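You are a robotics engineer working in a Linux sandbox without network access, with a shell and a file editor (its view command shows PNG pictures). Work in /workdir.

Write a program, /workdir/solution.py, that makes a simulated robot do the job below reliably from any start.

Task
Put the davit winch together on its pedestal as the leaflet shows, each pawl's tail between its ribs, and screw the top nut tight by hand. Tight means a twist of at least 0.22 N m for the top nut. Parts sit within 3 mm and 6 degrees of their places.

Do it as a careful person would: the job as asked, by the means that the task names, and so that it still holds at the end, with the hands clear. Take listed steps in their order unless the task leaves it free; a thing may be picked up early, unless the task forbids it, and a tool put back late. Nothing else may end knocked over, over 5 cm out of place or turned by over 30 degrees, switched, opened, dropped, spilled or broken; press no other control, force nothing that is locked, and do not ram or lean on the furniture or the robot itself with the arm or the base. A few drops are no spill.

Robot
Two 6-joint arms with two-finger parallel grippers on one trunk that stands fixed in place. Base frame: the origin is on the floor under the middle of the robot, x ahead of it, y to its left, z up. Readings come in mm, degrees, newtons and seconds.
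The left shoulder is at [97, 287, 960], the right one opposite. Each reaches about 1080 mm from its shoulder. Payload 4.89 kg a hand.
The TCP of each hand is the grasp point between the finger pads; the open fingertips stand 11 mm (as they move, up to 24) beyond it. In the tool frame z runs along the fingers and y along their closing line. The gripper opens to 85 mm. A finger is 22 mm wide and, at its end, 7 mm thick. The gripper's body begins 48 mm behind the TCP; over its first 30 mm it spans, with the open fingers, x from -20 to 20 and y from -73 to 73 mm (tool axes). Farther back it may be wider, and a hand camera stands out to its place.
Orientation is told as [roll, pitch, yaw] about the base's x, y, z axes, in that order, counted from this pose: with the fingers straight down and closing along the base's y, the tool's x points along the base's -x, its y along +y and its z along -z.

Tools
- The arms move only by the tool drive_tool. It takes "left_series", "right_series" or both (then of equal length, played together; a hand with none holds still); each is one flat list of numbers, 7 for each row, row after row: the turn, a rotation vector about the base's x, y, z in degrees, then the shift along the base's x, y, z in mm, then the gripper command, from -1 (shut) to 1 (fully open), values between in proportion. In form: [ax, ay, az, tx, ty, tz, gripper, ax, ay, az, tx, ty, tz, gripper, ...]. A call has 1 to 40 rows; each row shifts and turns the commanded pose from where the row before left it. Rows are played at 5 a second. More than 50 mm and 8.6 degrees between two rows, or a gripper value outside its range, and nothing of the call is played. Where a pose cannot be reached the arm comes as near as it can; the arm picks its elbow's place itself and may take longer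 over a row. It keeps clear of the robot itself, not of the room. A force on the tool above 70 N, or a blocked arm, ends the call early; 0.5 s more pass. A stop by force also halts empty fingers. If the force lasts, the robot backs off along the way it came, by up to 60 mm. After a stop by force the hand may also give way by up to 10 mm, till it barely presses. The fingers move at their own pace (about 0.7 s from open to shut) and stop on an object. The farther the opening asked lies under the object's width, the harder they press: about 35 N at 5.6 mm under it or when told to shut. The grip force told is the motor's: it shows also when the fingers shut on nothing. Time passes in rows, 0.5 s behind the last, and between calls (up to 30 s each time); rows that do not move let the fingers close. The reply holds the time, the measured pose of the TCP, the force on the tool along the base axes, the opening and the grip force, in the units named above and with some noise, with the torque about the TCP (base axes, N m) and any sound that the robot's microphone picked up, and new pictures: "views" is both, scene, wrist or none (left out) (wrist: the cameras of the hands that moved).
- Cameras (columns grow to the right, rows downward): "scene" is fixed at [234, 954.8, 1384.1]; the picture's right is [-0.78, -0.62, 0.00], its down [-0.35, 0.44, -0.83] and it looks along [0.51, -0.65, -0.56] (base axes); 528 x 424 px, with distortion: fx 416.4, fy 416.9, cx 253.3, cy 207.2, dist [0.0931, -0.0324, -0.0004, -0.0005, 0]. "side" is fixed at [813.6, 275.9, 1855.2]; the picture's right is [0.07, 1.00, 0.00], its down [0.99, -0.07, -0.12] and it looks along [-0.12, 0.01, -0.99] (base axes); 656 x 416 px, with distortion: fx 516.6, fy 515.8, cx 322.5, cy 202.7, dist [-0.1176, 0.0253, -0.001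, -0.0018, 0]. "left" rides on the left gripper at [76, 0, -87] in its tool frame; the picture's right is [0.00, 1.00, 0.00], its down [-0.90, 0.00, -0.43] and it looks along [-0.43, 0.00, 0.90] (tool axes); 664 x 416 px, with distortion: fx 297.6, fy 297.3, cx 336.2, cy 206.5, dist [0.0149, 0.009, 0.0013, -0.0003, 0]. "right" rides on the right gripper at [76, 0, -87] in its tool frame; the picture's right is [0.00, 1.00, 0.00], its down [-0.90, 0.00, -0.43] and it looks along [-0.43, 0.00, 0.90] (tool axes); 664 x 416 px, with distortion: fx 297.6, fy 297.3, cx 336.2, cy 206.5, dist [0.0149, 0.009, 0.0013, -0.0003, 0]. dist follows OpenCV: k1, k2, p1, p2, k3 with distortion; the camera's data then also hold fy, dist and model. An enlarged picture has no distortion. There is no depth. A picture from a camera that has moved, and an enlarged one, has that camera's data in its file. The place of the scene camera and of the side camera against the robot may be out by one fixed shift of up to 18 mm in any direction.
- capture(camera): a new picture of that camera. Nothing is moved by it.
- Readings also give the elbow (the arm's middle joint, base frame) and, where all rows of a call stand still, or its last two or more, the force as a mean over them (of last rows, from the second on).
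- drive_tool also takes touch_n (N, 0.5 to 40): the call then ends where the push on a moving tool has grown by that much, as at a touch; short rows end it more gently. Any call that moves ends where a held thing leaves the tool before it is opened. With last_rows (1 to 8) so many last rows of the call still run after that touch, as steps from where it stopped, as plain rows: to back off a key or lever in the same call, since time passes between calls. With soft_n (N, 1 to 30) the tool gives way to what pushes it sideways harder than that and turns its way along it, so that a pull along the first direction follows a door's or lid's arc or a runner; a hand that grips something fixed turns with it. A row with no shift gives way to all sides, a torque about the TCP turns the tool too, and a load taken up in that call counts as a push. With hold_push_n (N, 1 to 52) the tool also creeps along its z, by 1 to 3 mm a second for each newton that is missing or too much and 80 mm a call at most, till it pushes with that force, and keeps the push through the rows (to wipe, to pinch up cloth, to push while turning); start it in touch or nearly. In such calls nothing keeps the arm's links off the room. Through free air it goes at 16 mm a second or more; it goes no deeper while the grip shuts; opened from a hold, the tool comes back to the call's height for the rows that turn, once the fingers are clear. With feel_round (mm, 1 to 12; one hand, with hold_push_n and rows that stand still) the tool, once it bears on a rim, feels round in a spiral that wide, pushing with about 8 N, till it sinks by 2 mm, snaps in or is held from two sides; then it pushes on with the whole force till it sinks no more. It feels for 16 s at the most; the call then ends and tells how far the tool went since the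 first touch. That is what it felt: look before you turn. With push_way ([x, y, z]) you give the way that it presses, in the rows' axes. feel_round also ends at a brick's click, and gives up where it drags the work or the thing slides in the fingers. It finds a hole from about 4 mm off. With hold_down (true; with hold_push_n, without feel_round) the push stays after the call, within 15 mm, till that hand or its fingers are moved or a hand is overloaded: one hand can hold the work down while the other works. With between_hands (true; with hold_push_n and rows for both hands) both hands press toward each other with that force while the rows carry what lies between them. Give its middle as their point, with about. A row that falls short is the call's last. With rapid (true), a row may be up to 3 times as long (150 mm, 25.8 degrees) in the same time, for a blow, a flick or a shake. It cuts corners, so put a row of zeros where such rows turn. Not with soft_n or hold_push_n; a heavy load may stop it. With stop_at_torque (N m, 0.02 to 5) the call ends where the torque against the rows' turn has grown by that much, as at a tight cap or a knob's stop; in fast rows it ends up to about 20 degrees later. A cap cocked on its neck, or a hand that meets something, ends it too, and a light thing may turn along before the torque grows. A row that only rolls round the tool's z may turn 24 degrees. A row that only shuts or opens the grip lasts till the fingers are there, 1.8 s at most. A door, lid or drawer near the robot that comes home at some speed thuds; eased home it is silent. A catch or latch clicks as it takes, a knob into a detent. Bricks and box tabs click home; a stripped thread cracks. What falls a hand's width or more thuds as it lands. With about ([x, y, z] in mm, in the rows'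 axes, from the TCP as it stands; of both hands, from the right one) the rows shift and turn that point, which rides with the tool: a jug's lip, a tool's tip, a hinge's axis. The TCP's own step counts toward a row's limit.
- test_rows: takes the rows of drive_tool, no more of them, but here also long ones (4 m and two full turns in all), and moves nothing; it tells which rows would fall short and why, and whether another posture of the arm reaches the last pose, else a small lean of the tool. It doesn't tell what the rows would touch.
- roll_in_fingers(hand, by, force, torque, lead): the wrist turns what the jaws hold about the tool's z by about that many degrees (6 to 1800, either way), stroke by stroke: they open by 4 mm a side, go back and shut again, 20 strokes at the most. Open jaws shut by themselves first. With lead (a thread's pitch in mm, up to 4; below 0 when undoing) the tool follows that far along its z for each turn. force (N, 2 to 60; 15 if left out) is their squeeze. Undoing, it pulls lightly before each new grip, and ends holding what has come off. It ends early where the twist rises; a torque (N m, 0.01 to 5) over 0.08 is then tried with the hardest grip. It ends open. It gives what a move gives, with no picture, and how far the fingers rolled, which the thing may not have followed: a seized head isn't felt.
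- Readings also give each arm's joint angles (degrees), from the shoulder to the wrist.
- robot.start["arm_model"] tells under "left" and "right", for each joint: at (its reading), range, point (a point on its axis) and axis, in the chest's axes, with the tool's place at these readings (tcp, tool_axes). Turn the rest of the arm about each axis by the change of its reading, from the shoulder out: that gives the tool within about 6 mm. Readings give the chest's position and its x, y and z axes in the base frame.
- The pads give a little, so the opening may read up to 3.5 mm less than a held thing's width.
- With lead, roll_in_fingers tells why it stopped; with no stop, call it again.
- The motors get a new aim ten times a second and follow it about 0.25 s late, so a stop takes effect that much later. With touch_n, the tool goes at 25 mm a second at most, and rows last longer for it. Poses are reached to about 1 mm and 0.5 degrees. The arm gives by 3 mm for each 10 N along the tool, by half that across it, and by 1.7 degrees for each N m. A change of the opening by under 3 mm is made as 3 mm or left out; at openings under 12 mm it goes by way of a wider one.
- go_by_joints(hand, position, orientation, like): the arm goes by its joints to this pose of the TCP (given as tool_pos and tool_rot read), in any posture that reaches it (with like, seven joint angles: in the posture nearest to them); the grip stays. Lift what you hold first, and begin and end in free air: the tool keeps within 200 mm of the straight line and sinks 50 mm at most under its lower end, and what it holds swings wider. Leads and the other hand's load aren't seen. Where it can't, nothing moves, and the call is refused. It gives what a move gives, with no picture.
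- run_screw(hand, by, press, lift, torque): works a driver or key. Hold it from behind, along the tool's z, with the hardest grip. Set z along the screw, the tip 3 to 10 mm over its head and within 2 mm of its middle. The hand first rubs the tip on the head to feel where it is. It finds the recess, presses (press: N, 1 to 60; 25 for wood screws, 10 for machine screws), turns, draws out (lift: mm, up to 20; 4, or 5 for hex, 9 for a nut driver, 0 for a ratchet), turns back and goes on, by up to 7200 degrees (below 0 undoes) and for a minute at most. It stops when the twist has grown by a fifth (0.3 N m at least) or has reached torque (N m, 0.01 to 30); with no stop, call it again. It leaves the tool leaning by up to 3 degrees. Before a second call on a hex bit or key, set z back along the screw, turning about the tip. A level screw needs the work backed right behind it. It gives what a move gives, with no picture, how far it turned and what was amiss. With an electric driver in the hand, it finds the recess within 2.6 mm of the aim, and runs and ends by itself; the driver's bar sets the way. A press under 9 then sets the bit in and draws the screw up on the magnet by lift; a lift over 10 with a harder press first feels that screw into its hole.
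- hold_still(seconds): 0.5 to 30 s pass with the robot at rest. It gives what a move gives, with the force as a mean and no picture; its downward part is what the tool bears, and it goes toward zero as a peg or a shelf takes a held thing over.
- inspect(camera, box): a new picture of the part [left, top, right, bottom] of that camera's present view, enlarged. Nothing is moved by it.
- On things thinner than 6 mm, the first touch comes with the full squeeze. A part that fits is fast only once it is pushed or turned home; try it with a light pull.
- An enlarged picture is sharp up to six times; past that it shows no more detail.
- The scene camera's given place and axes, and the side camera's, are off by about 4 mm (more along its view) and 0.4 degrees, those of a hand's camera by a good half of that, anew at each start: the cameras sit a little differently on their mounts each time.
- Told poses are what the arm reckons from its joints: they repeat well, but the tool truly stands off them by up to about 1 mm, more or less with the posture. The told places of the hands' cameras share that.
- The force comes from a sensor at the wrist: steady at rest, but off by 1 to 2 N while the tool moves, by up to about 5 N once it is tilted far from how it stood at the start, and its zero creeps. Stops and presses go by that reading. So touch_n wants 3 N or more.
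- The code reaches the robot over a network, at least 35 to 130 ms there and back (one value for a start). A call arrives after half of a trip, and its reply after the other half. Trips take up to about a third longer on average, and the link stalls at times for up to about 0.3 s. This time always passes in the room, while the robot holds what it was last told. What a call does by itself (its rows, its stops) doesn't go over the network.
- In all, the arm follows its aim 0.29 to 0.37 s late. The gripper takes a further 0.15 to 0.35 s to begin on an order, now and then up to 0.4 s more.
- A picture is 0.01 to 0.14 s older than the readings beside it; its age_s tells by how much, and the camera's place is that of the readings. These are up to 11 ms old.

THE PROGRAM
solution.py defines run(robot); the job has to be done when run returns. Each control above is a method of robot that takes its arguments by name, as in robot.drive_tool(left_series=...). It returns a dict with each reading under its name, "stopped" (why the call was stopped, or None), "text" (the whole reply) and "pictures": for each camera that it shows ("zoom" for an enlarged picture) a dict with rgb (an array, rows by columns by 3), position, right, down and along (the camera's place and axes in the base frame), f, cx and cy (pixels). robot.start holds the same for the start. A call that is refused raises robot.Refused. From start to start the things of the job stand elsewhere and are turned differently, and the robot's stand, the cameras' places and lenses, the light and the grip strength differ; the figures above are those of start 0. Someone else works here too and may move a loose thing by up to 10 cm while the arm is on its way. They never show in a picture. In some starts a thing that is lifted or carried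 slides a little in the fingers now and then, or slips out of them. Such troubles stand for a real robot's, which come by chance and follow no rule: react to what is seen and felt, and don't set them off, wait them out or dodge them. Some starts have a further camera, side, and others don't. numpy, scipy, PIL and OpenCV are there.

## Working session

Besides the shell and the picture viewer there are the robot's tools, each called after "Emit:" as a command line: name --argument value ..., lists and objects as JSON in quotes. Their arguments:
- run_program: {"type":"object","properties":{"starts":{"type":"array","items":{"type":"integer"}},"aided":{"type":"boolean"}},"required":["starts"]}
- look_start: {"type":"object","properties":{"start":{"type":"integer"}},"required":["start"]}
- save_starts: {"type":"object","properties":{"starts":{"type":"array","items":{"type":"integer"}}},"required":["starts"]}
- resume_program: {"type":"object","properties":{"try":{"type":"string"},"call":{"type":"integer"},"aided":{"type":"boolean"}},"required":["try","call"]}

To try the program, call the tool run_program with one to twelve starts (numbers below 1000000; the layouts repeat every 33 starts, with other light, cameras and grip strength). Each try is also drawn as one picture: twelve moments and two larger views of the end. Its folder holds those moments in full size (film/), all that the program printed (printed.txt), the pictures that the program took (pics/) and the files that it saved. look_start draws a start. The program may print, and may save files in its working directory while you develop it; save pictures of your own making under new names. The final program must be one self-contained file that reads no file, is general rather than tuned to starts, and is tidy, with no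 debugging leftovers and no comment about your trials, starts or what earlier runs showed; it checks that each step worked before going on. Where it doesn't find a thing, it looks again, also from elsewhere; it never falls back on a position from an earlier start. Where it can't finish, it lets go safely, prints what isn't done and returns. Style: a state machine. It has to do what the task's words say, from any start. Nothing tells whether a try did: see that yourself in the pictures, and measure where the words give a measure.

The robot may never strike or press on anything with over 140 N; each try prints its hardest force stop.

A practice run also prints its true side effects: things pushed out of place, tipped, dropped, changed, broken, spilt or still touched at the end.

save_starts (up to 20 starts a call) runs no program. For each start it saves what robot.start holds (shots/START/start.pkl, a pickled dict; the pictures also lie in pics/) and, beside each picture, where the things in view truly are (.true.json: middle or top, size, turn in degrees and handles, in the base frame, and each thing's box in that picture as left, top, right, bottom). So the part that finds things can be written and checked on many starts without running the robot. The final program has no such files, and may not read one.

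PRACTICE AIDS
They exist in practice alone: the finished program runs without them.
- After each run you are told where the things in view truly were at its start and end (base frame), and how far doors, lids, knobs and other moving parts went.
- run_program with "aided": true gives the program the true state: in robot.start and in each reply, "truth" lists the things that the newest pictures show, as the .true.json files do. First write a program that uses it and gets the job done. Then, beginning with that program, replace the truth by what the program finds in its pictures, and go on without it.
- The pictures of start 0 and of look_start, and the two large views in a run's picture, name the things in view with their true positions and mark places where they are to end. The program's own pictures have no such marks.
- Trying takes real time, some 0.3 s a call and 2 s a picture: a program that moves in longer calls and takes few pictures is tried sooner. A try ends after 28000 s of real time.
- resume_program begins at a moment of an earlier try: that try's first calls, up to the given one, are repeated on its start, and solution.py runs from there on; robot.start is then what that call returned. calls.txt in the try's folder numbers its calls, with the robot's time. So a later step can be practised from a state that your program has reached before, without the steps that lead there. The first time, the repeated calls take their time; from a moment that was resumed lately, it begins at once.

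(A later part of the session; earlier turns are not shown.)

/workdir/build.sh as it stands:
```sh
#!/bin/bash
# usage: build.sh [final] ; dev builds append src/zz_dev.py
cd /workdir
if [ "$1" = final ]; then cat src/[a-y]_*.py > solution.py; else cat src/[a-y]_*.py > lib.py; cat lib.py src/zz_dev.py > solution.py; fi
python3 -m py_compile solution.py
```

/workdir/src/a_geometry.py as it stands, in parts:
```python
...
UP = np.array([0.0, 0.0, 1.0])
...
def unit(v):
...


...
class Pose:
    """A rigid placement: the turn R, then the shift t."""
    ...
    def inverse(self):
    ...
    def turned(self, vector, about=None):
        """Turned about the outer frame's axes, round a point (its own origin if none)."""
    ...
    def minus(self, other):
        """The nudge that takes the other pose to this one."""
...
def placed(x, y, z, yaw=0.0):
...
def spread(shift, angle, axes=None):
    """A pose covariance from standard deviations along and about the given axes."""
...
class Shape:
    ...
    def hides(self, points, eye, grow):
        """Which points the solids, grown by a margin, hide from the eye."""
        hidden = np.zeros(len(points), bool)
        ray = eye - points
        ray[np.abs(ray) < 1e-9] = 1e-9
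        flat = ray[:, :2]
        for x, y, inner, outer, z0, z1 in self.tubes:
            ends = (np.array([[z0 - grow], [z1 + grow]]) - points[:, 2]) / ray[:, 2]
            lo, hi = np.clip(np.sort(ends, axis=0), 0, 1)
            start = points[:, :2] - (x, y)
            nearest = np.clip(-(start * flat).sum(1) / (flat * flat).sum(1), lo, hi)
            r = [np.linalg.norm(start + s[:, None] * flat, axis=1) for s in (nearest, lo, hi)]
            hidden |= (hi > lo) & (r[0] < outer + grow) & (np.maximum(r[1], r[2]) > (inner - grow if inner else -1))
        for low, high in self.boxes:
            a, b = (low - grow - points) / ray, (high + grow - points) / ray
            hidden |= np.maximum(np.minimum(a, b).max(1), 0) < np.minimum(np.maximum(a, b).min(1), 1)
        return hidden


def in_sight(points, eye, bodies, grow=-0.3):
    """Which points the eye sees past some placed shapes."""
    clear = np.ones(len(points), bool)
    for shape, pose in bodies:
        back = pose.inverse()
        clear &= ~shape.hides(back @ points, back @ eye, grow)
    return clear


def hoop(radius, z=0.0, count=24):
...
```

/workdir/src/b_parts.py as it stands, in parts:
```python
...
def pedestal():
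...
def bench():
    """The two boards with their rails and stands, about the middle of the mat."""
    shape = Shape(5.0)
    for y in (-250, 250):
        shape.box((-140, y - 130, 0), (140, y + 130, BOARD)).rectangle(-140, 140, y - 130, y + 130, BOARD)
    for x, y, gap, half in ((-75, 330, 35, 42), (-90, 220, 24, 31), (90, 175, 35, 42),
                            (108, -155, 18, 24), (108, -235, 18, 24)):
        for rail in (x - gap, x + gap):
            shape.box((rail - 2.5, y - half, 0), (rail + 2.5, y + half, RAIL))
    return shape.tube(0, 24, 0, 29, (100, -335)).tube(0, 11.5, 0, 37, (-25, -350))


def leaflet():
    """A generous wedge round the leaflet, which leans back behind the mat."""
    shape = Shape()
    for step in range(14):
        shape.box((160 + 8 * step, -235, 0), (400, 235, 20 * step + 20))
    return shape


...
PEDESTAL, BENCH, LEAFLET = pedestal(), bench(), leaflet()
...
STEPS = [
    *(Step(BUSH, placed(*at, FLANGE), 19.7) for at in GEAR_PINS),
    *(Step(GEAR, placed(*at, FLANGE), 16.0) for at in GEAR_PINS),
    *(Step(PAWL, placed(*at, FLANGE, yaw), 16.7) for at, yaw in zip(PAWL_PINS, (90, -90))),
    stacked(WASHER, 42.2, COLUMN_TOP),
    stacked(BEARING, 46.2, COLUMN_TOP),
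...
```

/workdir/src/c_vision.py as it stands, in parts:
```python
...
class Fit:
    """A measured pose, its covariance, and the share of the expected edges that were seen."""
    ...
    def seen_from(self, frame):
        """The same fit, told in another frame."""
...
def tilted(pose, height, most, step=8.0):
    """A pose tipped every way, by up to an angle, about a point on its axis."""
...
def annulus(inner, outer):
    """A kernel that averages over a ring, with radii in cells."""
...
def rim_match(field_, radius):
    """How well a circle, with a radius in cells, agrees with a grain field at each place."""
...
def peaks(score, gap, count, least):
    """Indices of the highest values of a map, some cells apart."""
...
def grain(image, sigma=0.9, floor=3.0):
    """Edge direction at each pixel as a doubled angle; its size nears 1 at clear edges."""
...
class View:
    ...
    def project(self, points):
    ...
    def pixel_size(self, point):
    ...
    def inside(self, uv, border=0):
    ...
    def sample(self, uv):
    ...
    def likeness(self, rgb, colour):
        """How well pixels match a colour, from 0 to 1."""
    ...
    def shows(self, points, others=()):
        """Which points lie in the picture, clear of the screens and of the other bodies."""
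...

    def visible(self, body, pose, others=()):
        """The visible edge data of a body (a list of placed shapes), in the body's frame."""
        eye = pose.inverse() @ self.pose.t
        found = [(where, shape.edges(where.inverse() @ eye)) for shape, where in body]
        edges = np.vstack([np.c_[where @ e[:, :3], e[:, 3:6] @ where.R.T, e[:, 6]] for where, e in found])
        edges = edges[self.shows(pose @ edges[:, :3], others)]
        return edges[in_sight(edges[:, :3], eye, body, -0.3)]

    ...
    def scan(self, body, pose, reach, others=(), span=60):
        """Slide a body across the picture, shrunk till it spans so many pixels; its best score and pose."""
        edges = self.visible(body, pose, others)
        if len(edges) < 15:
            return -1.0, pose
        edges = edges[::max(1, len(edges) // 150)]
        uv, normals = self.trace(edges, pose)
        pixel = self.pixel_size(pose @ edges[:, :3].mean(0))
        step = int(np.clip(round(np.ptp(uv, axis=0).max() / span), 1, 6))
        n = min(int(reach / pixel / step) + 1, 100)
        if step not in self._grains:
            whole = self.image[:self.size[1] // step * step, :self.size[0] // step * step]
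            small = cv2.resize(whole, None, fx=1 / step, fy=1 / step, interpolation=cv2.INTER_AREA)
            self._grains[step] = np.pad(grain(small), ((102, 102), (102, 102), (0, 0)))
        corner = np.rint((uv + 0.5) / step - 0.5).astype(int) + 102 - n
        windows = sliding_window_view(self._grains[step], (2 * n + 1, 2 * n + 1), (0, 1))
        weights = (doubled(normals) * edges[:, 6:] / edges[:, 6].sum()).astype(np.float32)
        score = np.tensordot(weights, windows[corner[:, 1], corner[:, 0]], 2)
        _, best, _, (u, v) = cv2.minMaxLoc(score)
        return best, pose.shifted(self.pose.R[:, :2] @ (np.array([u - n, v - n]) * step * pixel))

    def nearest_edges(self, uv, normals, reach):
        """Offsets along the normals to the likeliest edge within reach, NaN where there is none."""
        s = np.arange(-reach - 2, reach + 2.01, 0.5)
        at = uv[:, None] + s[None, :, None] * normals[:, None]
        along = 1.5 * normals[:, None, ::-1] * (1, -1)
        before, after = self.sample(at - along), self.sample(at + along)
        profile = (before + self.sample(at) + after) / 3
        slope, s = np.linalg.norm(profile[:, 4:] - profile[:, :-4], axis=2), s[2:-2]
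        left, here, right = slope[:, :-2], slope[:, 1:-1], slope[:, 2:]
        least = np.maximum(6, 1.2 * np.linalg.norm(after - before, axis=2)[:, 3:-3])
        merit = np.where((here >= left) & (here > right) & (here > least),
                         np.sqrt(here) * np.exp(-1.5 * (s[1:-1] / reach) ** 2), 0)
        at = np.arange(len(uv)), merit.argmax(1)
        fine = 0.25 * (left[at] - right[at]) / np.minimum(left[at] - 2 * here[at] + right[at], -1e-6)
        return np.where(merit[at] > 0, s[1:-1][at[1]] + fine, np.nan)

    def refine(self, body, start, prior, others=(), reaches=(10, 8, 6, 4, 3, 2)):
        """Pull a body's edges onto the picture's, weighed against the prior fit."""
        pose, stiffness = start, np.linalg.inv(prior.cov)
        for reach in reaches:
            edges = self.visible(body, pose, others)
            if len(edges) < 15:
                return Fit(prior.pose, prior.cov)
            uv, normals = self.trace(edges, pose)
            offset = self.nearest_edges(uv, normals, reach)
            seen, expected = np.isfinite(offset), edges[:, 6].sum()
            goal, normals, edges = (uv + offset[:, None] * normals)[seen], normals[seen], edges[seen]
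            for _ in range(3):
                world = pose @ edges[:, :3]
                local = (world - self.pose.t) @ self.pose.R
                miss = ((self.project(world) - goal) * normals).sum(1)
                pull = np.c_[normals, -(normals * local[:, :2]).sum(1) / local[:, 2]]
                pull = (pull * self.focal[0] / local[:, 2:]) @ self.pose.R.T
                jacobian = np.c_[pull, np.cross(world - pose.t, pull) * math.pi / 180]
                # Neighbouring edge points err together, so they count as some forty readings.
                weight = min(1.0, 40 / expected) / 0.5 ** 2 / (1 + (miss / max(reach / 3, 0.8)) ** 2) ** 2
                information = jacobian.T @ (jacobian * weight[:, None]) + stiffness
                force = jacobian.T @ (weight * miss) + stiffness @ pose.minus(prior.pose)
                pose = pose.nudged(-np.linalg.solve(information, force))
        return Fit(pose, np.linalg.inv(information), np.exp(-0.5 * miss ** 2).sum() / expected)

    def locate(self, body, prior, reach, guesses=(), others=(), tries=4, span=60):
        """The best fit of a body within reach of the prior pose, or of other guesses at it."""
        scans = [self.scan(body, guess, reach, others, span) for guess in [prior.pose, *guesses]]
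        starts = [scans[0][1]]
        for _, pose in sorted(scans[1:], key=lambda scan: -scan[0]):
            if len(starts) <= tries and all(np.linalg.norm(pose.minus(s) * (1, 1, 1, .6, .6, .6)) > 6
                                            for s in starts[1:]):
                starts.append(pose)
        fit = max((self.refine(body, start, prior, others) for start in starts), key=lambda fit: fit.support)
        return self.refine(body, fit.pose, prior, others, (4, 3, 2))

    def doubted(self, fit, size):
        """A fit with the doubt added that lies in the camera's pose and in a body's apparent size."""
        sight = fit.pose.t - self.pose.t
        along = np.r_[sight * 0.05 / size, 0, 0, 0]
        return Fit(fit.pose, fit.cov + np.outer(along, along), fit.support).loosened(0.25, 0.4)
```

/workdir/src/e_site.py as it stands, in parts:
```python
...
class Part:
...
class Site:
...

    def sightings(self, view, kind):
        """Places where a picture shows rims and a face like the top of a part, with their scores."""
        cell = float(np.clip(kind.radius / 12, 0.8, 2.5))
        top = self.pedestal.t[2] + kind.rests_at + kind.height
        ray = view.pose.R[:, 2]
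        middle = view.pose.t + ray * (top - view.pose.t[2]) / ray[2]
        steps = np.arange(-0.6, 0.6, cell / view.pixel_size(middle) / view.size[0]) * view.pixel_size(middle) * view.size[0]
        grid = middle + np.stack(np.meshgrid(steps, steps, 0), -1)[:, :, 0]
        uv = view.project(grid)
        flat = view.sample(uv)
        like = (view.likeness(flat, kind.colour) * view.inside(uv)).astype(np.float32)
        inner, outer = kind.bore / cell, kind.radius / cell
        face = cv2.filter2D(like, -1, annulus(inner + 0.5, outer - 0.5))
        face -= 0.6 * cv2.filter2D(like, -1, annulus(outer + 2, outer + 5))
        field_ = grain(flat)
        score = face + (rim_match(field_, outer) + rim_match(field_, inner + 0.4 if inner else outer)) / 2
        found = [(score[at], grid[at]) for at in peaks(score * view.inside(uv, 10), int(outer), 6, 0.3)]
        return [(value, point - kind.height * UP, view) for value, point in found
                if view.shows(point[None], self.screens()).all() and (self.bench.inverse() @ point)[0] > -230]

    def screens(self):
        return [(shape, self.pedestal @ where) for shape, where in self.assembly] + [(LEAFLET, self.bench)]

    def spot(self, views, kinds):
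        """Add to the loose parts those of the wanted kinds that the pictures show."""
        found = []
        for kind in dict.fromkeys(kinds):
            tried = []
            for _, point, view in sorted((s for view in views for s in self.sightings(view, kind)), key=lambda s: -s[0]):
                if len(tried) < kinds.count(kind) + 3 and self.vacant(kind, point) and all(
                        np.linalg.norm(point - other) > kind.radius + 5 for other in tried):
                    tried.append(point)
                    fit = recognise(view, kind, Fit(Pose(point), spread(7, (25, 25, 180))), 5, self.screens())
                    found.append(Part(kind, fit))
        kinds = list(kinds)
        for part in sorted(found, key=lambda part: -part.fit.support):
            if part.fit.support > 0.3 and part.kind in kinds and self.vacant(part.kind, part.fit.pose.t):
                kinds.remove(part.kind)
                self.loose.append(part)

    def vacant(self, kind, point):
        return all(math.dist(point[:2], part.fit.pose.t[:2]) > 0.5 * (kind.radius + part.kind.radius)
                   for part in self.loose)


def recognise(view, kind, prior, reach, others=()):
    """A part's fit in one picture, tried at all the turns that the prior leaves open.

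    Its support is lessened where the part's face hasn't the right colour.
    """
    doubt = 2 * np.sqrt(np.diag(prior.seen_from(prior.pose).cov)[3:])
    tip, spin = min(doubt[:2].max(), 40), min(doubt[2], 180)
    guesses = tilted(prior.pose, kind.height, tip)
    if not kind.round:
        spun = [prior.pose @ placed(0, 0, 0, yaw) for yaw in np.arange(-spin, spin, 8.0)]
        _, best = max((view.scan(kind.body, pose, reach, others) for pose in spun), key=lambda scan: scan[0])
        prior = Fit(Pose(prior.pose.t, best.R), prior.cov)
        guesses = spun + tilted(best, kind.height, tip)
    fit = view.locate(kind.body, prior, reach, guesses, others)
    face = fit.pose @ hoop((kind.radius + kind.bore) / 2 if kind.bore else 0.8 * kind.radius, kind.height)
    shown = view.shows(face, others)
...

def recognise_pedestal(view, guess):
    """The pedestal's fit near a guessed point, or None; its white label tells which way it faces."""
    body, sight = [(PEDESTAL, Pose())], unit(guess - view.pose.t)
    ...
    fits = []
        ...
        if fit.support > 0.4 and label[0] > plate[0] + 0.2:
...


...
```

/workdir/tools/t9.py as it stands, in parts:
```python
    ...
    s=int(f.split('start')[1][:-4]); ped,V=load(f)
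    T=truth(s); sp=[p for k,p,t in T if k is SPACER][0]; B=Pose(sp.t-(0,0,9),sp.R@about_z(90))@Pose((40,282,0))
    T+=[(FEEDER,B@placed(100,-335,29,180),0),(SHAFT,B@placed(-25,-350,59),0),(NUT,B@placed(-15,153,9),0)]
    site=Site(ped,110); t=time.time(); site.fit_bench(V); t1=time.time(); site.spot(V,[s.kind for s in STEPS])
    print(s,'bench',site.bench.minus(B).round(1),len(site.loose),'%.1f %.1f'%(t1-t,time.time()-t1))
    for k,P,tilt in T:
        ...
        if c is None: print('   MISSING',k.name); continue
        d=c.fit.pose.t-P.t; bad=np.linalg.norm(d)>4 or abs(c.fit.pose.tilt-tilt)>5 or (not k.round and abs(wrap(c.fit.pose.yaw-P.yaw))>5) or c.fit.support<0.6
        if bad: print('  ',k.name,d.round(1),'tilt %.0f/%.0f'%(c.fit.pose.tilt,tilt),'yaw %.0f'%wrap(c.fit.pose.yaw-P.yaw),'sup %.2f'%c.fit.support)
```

View /workdir/v/t.png

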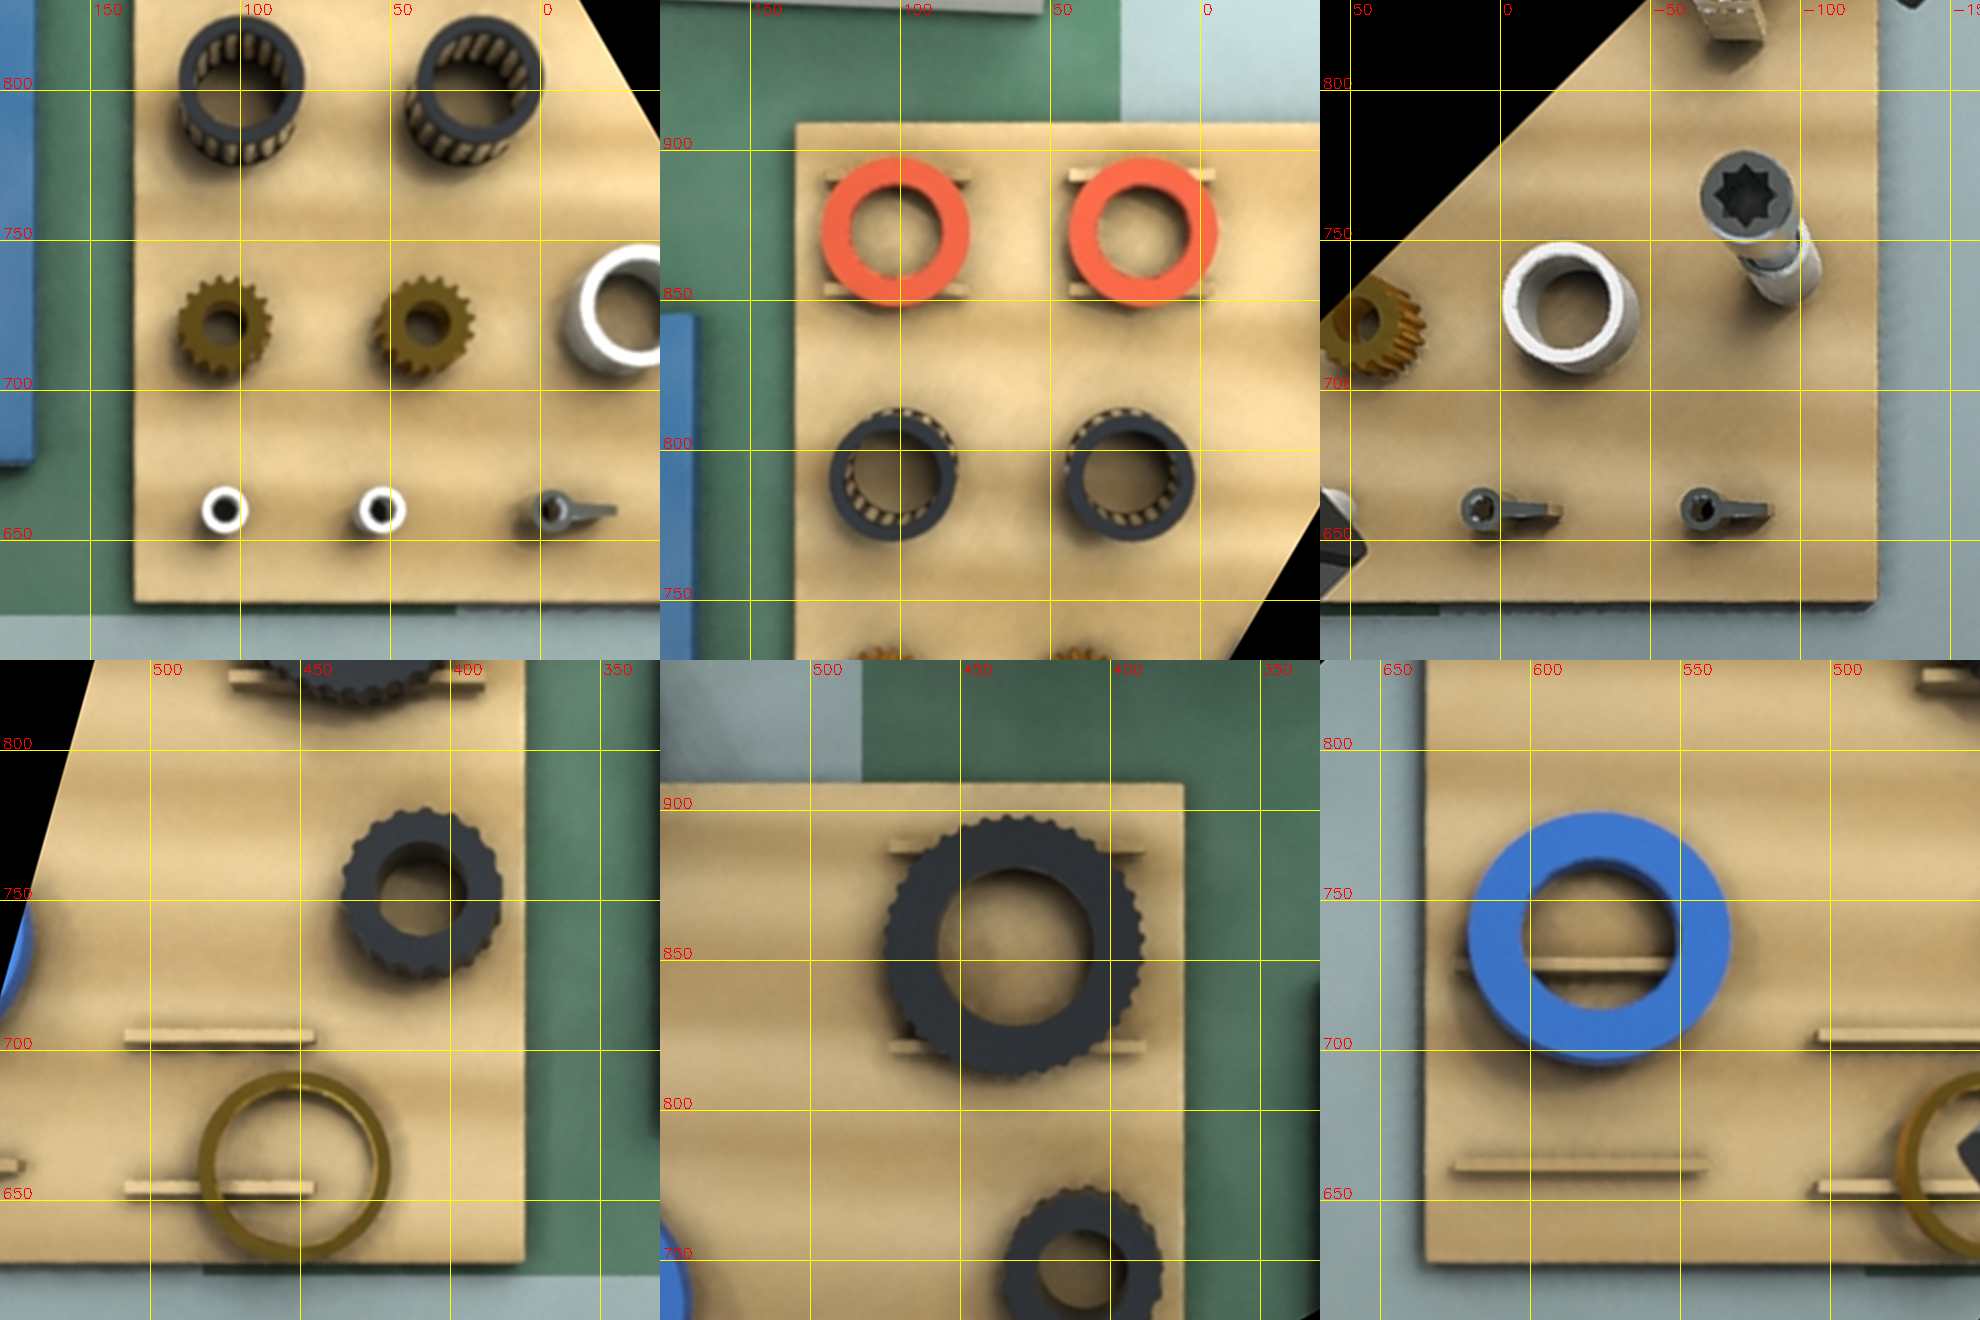

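```bash
cd /workdir; python3 - <<'E'
p='/workdir/src/b_parts.py'; s=open(p).read()
s=s.replace('''((-75, 330, 35, 42), (-90, 220, 24, 31), (90, 175, 35, 42),
                            (108, -155, 18, 24), (108, -235, 18, 24))''','''((-74.5, 328, 33.5, 42), (-89.5, 222, 25.5, 31), (85.5, 175, 33.5, 42),
                            (103.5, -155, 19.3, 24), (103.5, -235, 19.3, 24))''').replace('(100, -335)','(95.5, -335)').replace('(-25, -350)','(-29.5, -350)').replace('rail - 2.5','rail - 2.2').replace('rail + 2.5','rail + 2.2').replace('160 + 8 * step','155 + 8 * step')
open(p,'w').write(s)
p='/workdir/src/a_geometry.py'; s=open(p).read()
old=s[s.index("        hidden = np.zeros(len(points), bool)\n        ray = eye"):s.index("def in_sight")]
new='''        hidden = np.zeros(len(points), bool)
        (px, py, pz), ray = points.T, (eye - points).T
        ray[np.abs(ray) < 1e-9] = 1e-9
        if self.tubes:
            x, y, inner, outer, z0, z1 = np.array(self.tubes).T[..., None]
            lo, hi = np.clip(np.sort([(z0 - grow - pz) / ray[2], (z1 + grow - pz) / ray[2]], axis=0), 0, 1)
            nearest = np.clip(((x - px) * ray[0] + (y - py) * ray[1]) / (ray[0] ** 2 + ray[1] ** 2), lo, hi)
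            r = [np.hypot(px - x + s * ray[0], py - y + s * ray[1]) for s in (nearest, lo, hi)]
            walled = (np.maximum(r[1], r[2]) > inner - grow) | (inner == 0)
            hidden |= ((hi > lo) & (r[0] < outer + grow) & walled).any(0)
        if self.boxes:
            enter, leave = 0.0, 1.0
            for (low, high), start, step in zip(np.array(self.boxes).T[..., None], points.T, ray):
                a, b = (low - grow - start) / step, (high + grow - start) / step
                enter, leave = np.maximum(enter, np.minimum(a, b)), np.minimum(leave, np.maximum(a, b))
            hidden |= (enter < leave).any(0)
        return hidden


'''
s=s.replace(old,new); open(p,'w').write(s)
p='/workdir/src/c_vision.py'; s=open(p).read()
s=s.replace('''    def visible(self, body, pose, others=()):
        """The visible edge data of a body (a list of placed shapes), in the body's frame."""''','''    def visible(self, body, pose, others=(), most=1500):
        """The visible edge data of a body (a list of placed shapes), in the body's frame."""''')
s=s.replace('''        edges = edges[self.shows(pose @ edges[:, :3], others)]''','''        edges = edges[self.inside(self.project(pose @ edges[:, :3]), 3)]
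        edges = edges[::1 + len(edges) // most]
        edges = edges[self.shows(pose @ edges[:, :3], others)]''')
s=s.replace('''        edges = self.visible(body, pose, others)
        if len(edges) < 15:
            return -1.0, pose
        edges = edges[::max(1, len(edges) // 150)]
''','''        edges = self.visible(body, pose, others, 350)
        if len(edges) < 15:
            return -1.0, pose
''')
old=s[s.index('    def refine(self'):s.index('    def doubted')]
new=old.replace('''others=(), reaches=(10, 8, 6, 4, 3, 2)):''','''others=(), widest=10.0):''').replace('for reach in reaches:','for reach in np.geomspace(widest, 2, 6 if widest > 4 else 3):')
new=new[:new.index('    def locate')]+'''    def fits(self, body, prior, reach, guesses=(), others=(), span=60):
        """Fits of a body within reach of the prior pose or of other guesses at it, the best first."""
        scans = [self.scan(body, guess, reach, others, span) for guess in [prior.pose, *guesses]]
        starts = [scans[0][1]]
        for _, pose in sorted(scans[1:], key=lambda scan: -scan[0]):
            if len(starts) < 6 and all(np.linalg.norm(pose.minus(s)) > 10 for s in starts[1:]):
                starts.append(pose)
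        fits = [self.refine(body, self.refine(body, start, prior, others).pose, prior, others, 4) for start in starts]
        return sorted(fits, key=lambda fit: -fit.support)

    def locate(self, *arguments, **options):
        return self.fits(*arguments, **options)[0]

'''
s=s.replace(old,new)
s=s.replace('''s = np.arange(-reach - 2, reach + 2.01, 0.5)''','''s = np.arange(-round(reach) - 2, round(reach) + 2.01, 0.5)''')
open(p,'w').write(s)
p='/workdir/src/e_site.py'; s=open(p).read()
old=s[s.index('    def sightings'):s.index('def recognise_pedestal')]
new='''    def screens(self):
        return [(shape, self.pedestal @ where) for shape, where in self.assembly] + [(LEAFLET, self.bench)]

    def vacant(self, kind, point):
        return (self.bench.inverse() @ point)[0] > -230 and all(
            math.dist(point[:2], part.fit.pose.t[:2]) > 0.5 * (kind.radius + part.kind.radius) for part in self.loose)

    def spot(self, views, kinds):
        """Add to the loose parts those of the wanted kinds that the pictures show."""
        found, screens, kinds = [], self.screens(), list(kinds)
        for kind in dict.fromkeys(kinds):
            top, tried = self.pedestal.t[2] + kind.rests_at + kind.height, []
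            seen = [(score, point, view) for view in views for score, point in sightings(view, kind, top)]
            for score, point, view in sorted(seen, key=lambda sighting: -sighting[0]):
                earlier = sum(np.linalg.norm(point - other) < kind.radius + 8 for other in tried)
                if (len(tried) < 3 * kinds.count(kind) + 4 and earlier < 2 and self.vacant(kind, point)
                        and view.shows(point + hoop(kind.radius), screens).mean() > 0.7):
                    tried.append(point)
                    outline, pose = best_outline(view, kind, Pose(point - kind.height * UP))
                    found.append(Part(kind, Fit(pose, spread(6, (25, 25, 12)), (score + 2 * outline) / 4)))
        for part in sorted(found, key=lambda part: -part.fit.support):
            if part.fit.support > 0.25 and part.kind in kinds and self.vacant(part.kind, part.fit.pose.t):
                kinds.remove(part.kind)
                self.loose.append(part)


def sightings(view, kind, top):
    """Points at a height where a picture shows a face and rims like a part's top, with their scores."""
    cell, ray = float(np.clip(kind.radius / 12, 0.8, 2.5)), view.pose.R[:, 2]
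    middle = view.pose.t + ray * (top - view.pose.t[2]) / ray[2]
    across = unit(view.pose.R[:, 0] * (1, 1, 0))
    u, v = (np.arange(-half, half, cell) for half in 0.55 * view.size * view.pixel_size(middle))
    grid = middle + u[:, None] * across + v[:, None, None] * np.cross(across, UP)
    uv = view.project(grid)
    flat = view.sample(uv)
    like = (view.likeness(flat, kind.colour) * view.inside(uv)).astype(np.float32)
    inner, outer, field_ = kind.bore / cell, kind.radius / cell, grain(flat)
    score = (cv2.filter2D(like, -1, annulus(inner + 0.5, outer - 0.5))
             - 0.6 * cv2.filter2D(like, -1, annulus(outer + 2, outer + 5))
             + (rim_match(field_, outer) + rim_match(field_, inner + 0.4 if inner else outer)) / 2)
    return [(score[at], grid[at]) for at in peaks(score * view.inside(uv, 10), int(outer), 6, 0.3)]


def best_outline(view, kind, pose):
    """How well a part's whole outline matches near a pose, turned and tipped to suit, and that pose."""
    def best(guesses):
        scans = [view.scan(kind.body, guess, 5) for guess in guesses]
        return max(((score - 0.004 * found.tilt, found) for score, found in scans), key=lambda scan: scan[0])
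    if not kind.round:
        _, pose = best([pose.turned(yaw * UP) for yaw in range(0, 360, 8)])
    return best(tilted(pose, kind.height, 36, 12))


def recognise(view, kind, prior, reach, others=()):
    """A part's likely fits in one picture, tried at all the turns that the prior leaves open."""
    doubt = 2 * np.sqrt(np.diag(prior.seen_from(prior.pose).cov)[3:])
    guesses = tilted(prior.pose, kind.height, min(doubt[:2].max(), 40))
    if not kind.round:
        guesses += [prior.pose @ placed(0, 0, 0, side * yaw) for yaw in np.arange(6, doubt[2], 6) for side in (1, -1)]
    return [view.doubted(fit, kind.radius) for fit in view.fits(kind.body, prior, reach, guesses, others)]


'''
s=s.replace(old,new); open(p,'w').write(s)
E
./build.sh; cd tools; sed -i 's/Pose((40,282,0))/Pose((44.5,282,0))/; s/placed(100,-335/placed(95.5,-335/; s/placed(-25,-350/placed(-29.5,-350/; s/placed(-15,153/placed(-19.5,153/' t9.py; sed -i 's/np.linalg.norm(d)>4 or abs(c.fit.pose.tilt-tilt)>5/np.linalg.norm(d)>6 or abs(c.fit.pose.tilt-tilt)>15/; s/>5) or c.fit.support<0.6/>8) or c.fit.support<0.45/; s/sp.R@about_z(90))/sp.R@about_z(90))/' t9.py; cat >> t9.py <<'E'
    # false positives: look for one more of each kind
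    n=len(site.loose); site.spot(V,list(dict.fromkeys(s.kind for s in STEPS))); print('   extra:',[(p.kind.name,round(p.fit.support,2),(site.bench.inverse()@p.fit.pose.t).round()[:2].tolist()) for p in site.loose[n:]])
E
python3 t9.py
```

```text
0 bench [-0.2  0.  -0.7 -0.   0.  -0. ] 18 0.9 7.2
   pawl [1.4 3.4 0.8] tilt 24/0 yaw 2 sup 0.66
   shaft [-28.1  90.2  -0.6] tilt 0/0 yaw 0 sup 0.78
   extra: [('shaft', np.float32(0.74), [-29.0, -350.0]), ('stripper ring', np.float32(0.63), [188.0, 358.0]), ('bush', np.float32(0.56), [-85.0, 33.0]), ('gear', np.float32(0.53), [-9.0, -340.0]), ('drum', np.float32(0.49), [-44.0, 143.0]), ('pawl', np.float32(0.46), [-15.0, -32.0]), ('feeder arm', np.float32(0.36), [-51.0, -339.0]), ('spacer', np.float32(0.33), [-47.0, -609.0]), ('bearing', np.float32(0.32), [-130.0, 367.0]), ('washer', np.float32(0.3), [-117.0, 143.0]), ('lower jaw', np.float32(0.27), [123.0, 398.0])]
2 bench [ 0.6  0.3  0.2 -0.   0.   0. ] 18 0.9 7.1
   gear [-6.6 -0.8  1.9] tilt 12/36 yaw 113 sup 0.53
   stripper ring [-1.2  0.4  8.2] tilt 0/17 yaw -12 sup 0.74
   extra: [('shaft', np.float32(0.71), [-56.0, -262.0]), ('stripper ring', np.float32(0.6), [142.0, 337.0]), ('bush', np.float32(0.58), [-105.0, 28.0]), ('gear', np.float32(0.51), [-19.0, -338.0]), ('pawl', np.float32(0.43), [-108.0, -111.0]), ('drum', np.float32(0.42), [-26.0, 309.0]), ('spacer', np.float32(0.34), [86.0, 382.0]), ('feeder arm', np.float32(0.32), [57.0, -329.0]), ('bearing', np.float32(0.3), [95.0, -280.0]), ('top nut', np.float32(0.29), [-35.0, 175.0]), ('upper jaw', np.float32(0.26), [-106.0, 146.0])]
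22 bench [ 0.1 -0.2  0.3  0.  -0.  -0. ] 18 0.8 7.2
   pawl [ 1.1 -0.5  1.1] tilt 0/0 yaw -25 sup 0.62
   extra: [('shaft', np.float32(0.72), [-49.0, -301.0]), ('bush', np.float32(0.63), [-74.0, 15.0]), ('stripper ring', np.float32(0.53), [57.0, 398.0]), ('gear', np.float32(0.51), [-21.0, -335.0]), ('drum', np.float32(0.47), [96.0, -300.0]), ('pawl', np.float32(0.41), [-229.0, -133.0]), ('feeder arm', np.float32(0.38), [81.0, 291.0]), ('spacer', np.float32(0.3), [123.0, 355.0]), ('bearing', np.float32(0.28), [39.0, -367.0]), ('lower jaw', np.float32(0.27), [-103.0, 145.0])]
28 bench [ 1.   0.8  0.5  0.  -0.  -0. ] 18 0.9 6.9
   stripper ring [-0.5  4.7  4.6] tilt 0/17 yaw -48 sup 0.76
   upper jaw [0.9 3.5 7.6] tilt 0/0 yaw -180 sup 0.95
   top nut [-25.3  -0.1   0.4] tilt 0/0 yaw -45 sup 0.76
   extra: [('shaft', np.float32(0.61), [83.0, -155.0]), ('stripper ring', np.float32(0.6), [183.0, 335.0]), ('bush', np.float32(0.54), [-57.0, 29.0]), ('drum', np.float32(0.47), [30.0, 327.0]), ('pawl', np.float32(0.38), [-146.0, 189.0]), ('spacer', np.float32(0.34), [107.0, 319.0]), ('feeder arm', np.float32(0.33), [10.0, 364.0]), ('bearing', np.float32(0.3), [85.0, -287.0])]
```

```bash
cd /workdir; python3 - <<'E'
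p='/workdir/src/e_site.py'; s=open(p).read()
old=s[s.index('    def vacant'):s.index('def sightings')]
new='''    def vacant(self, kind, top, eye):
        """Whether a part's top, seen there from the eye, could be other than a known part."""
        def apart(part):
            other = part.fit.pose @ (0, 0, part.kind.height)
            return min(np.linalg.norm(np.cross(other - eye, unit(top - eye))), math.dist(top[:2], other[:2]))
        return (self.bench.inverse() @ top)[0] > -230 and all(
            apart(part) > 0.6 * (kind.radius + part.kind.radius) for part in self.loose)

    def spot(self, views, kinds):
        """Add to the loose parts those of the wanted kinds that the pictures show."""
        found, screens, kinds = [], self.screens(), list(kinds)
        for kind in dict.fromkeys(kinds):
            height, tried = self.pedestal.t[2] + kind.rests_at + kind.height, []
            seen = [(score, top, view) for view in views for score, top in sightings(view, kind, height)]
            for _, top, view in sorted(seen, key=lambda sighting: -sighting[0]):
                earlier = sum(np.linalg.norm(top - other) < kind.radius + 8 for other in tried)
                if (len(tried) < 3 * kinds.count(kind) + 6 and earlier < 2 and self.vacant(kind, top, view.pose.t)
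                        and view.shows(top + hoop(kind.radius), screens).mean() > 0.7):
                    tried.append(top)
                    pose = best_outline(view, kind, Pose(top - kind.height * UP))
                    scores = [resemblance(other, kind, pose) for other in views if other is view
                              or other.shows(top + hoop(kind.radius + 4), screens).all()]
                    support = (max(scores) + np.median(scores)) / 2
                    found.append((Part(kind, Fit(pose, spread(6, (25, 25, 15)), support)), top, view.pose.t))
        for part, top, eye in sorted(found, key=lambda entry: -entry[0].fit.support):
            if part.fit.support > 0.25 and part.kind in kinds and self.vacant(part.kind, top, eye):
                kinds.remove(part.kind)
                self.loose.append(part)


'''
s=s.replace(old,new)
old=s[s.index('def best_outline'):s.index('def recognise(')]
new='''def best_outline(view, kind, pose):
    """The pose near a level one, turned and tipped to suit, at which a part's outline matches best."""
    def best(guesses):
        scans = [view.scan(kind.body, guess, 5) for guess in guesses]
        return max(scans, key=lambda scan: scan[0] - 0.004 * scan[1].tilt)[1]
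    if not kind.round:
        pose = best([pose.turned(yaw * UP) for yaw in range(0, 360, 8)])
    return best(tilted(pose, kind.height, 36, 12))


def resemblance(view, kind, pose):
    """How well a picture shows a part's outline and colour near a pose."""
    outline, pose = view.scan(kind.body, pose, 5)
    middle = (kind.radius + kind.bore) / 2 if kind.bore else 0.8 * kind.radius
    face = view.likeness(view.sample(view.project(pose @ hoop(middle, kind.height))[None]), kind.colour).mean()
    return outline * min(1.0, 0.25 + 1.5 * face)


'''
s=s.replace(old,new); open(p,'w').write(s)
E
./build.sh; cd tools;  sed -i "s/round(p.fit.support,2)/round(float(p.fit.support),2)/; s/len(site.loose),'%.1f/len(site.loose),' '.join('%s%.2f'%(p.kind.name[:2],p.fit.support) for p in site.loose[-7:]),'%.1f/" t9.py; python3 t9.py
```

```text
0 bench [-0.2  0.  -0.7 -0.   0.  -0. ] 18 to0.76 be0.69 be0.66 pa0.65 ge0.64 ge0.63 pa0.59 0.8 7.8
   pawl [1.4 3.4 0.8] tilt 24/0 yaw 2 sup 0.65
   extra: [('drum', 0.53, [131.0, 340.0]), ('bush', 0.51, [-85.0, 33.0]), ('shaft', 0.32, [107.0, 361.0]), ('feeder arm', 0.32, [-124.0, 362.0]), ('spacer', 0.31, [-47.0, -609.0]), ('pawl', 0.3, [-15.0, -32.0])]
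2 bench [ 0.6  0.3  0.2 -0.   0.   0. ] 18 to0.75 be0.68 be0.65 pa0.62 ge0.60 ge0.59 pa0.59 0.8 7.9
   stripper ring [-1.2  0.4  8.2] tilt 0/17 yaw -12 sup 0.81
   extra: [('bush', 0.54, [-105.0, 28.0]), ('drum', 0.53, [85.0, 348.0]), ('feeder arm', 0.31, [-156.0, -175.0]), ('pawl', 0.3, [-108.0, -111.0]), ('shaft', 0.29, [-164.0, 292.0]), ('spacer', 0.29, [17.0, -608.0])]
22 bench [ 0.1 -0.2  0.3  0.  -0.  -0. ] 18 to0.75 be0.68 be0.68 pa0.62 ge0.58 ge0.56 pa0.52 0.8 8.2
   pawl [-0.   0.2  0.9] tilt 0/0 yaw -33 sup 0.52
   extra: [('bush', 0.58, [-74.0, 15.0]), ('pawl', 0.42, [-229.0, -133.0]), ('spacer', 0.37, [-195.0, -116.0]), ('drum', 0.36, [-218.0, 70.0]), ('shaft', 0.35, [-7.0, -356.0]), ('feeder arm', 0.32, [81.0, 291.0])]
28 bench [ 1.   0.8  0.5  0.  -0.  -0. ] 18 be0.71 to0.70 pa0.63 ge0.60 ge0.58 pa0.58 dr0.46 0.7 7.3
   stripper ring [-1.5  0.2  5.2] tilt 0/17 yaw -48 sup 0.78
   upper jaw [0.9 3.5 7.6] tilt 0/0 yaw -180 sup 0.97
   top nut [-25.5  -0.3   0.5] tilt 0/0 yaw -45 sup 0.70
   extra: [('drum', 0.53, [125.0, 303.0]), ('bush', 0.5, [-59.0, 26.0]), ('pawl', 0.36, [-146.0, 189.0]), ('shaft', 0.28, [-152.0, 280.0]), ('feeder arm', 0.28, [153.0, 256.0])]
```

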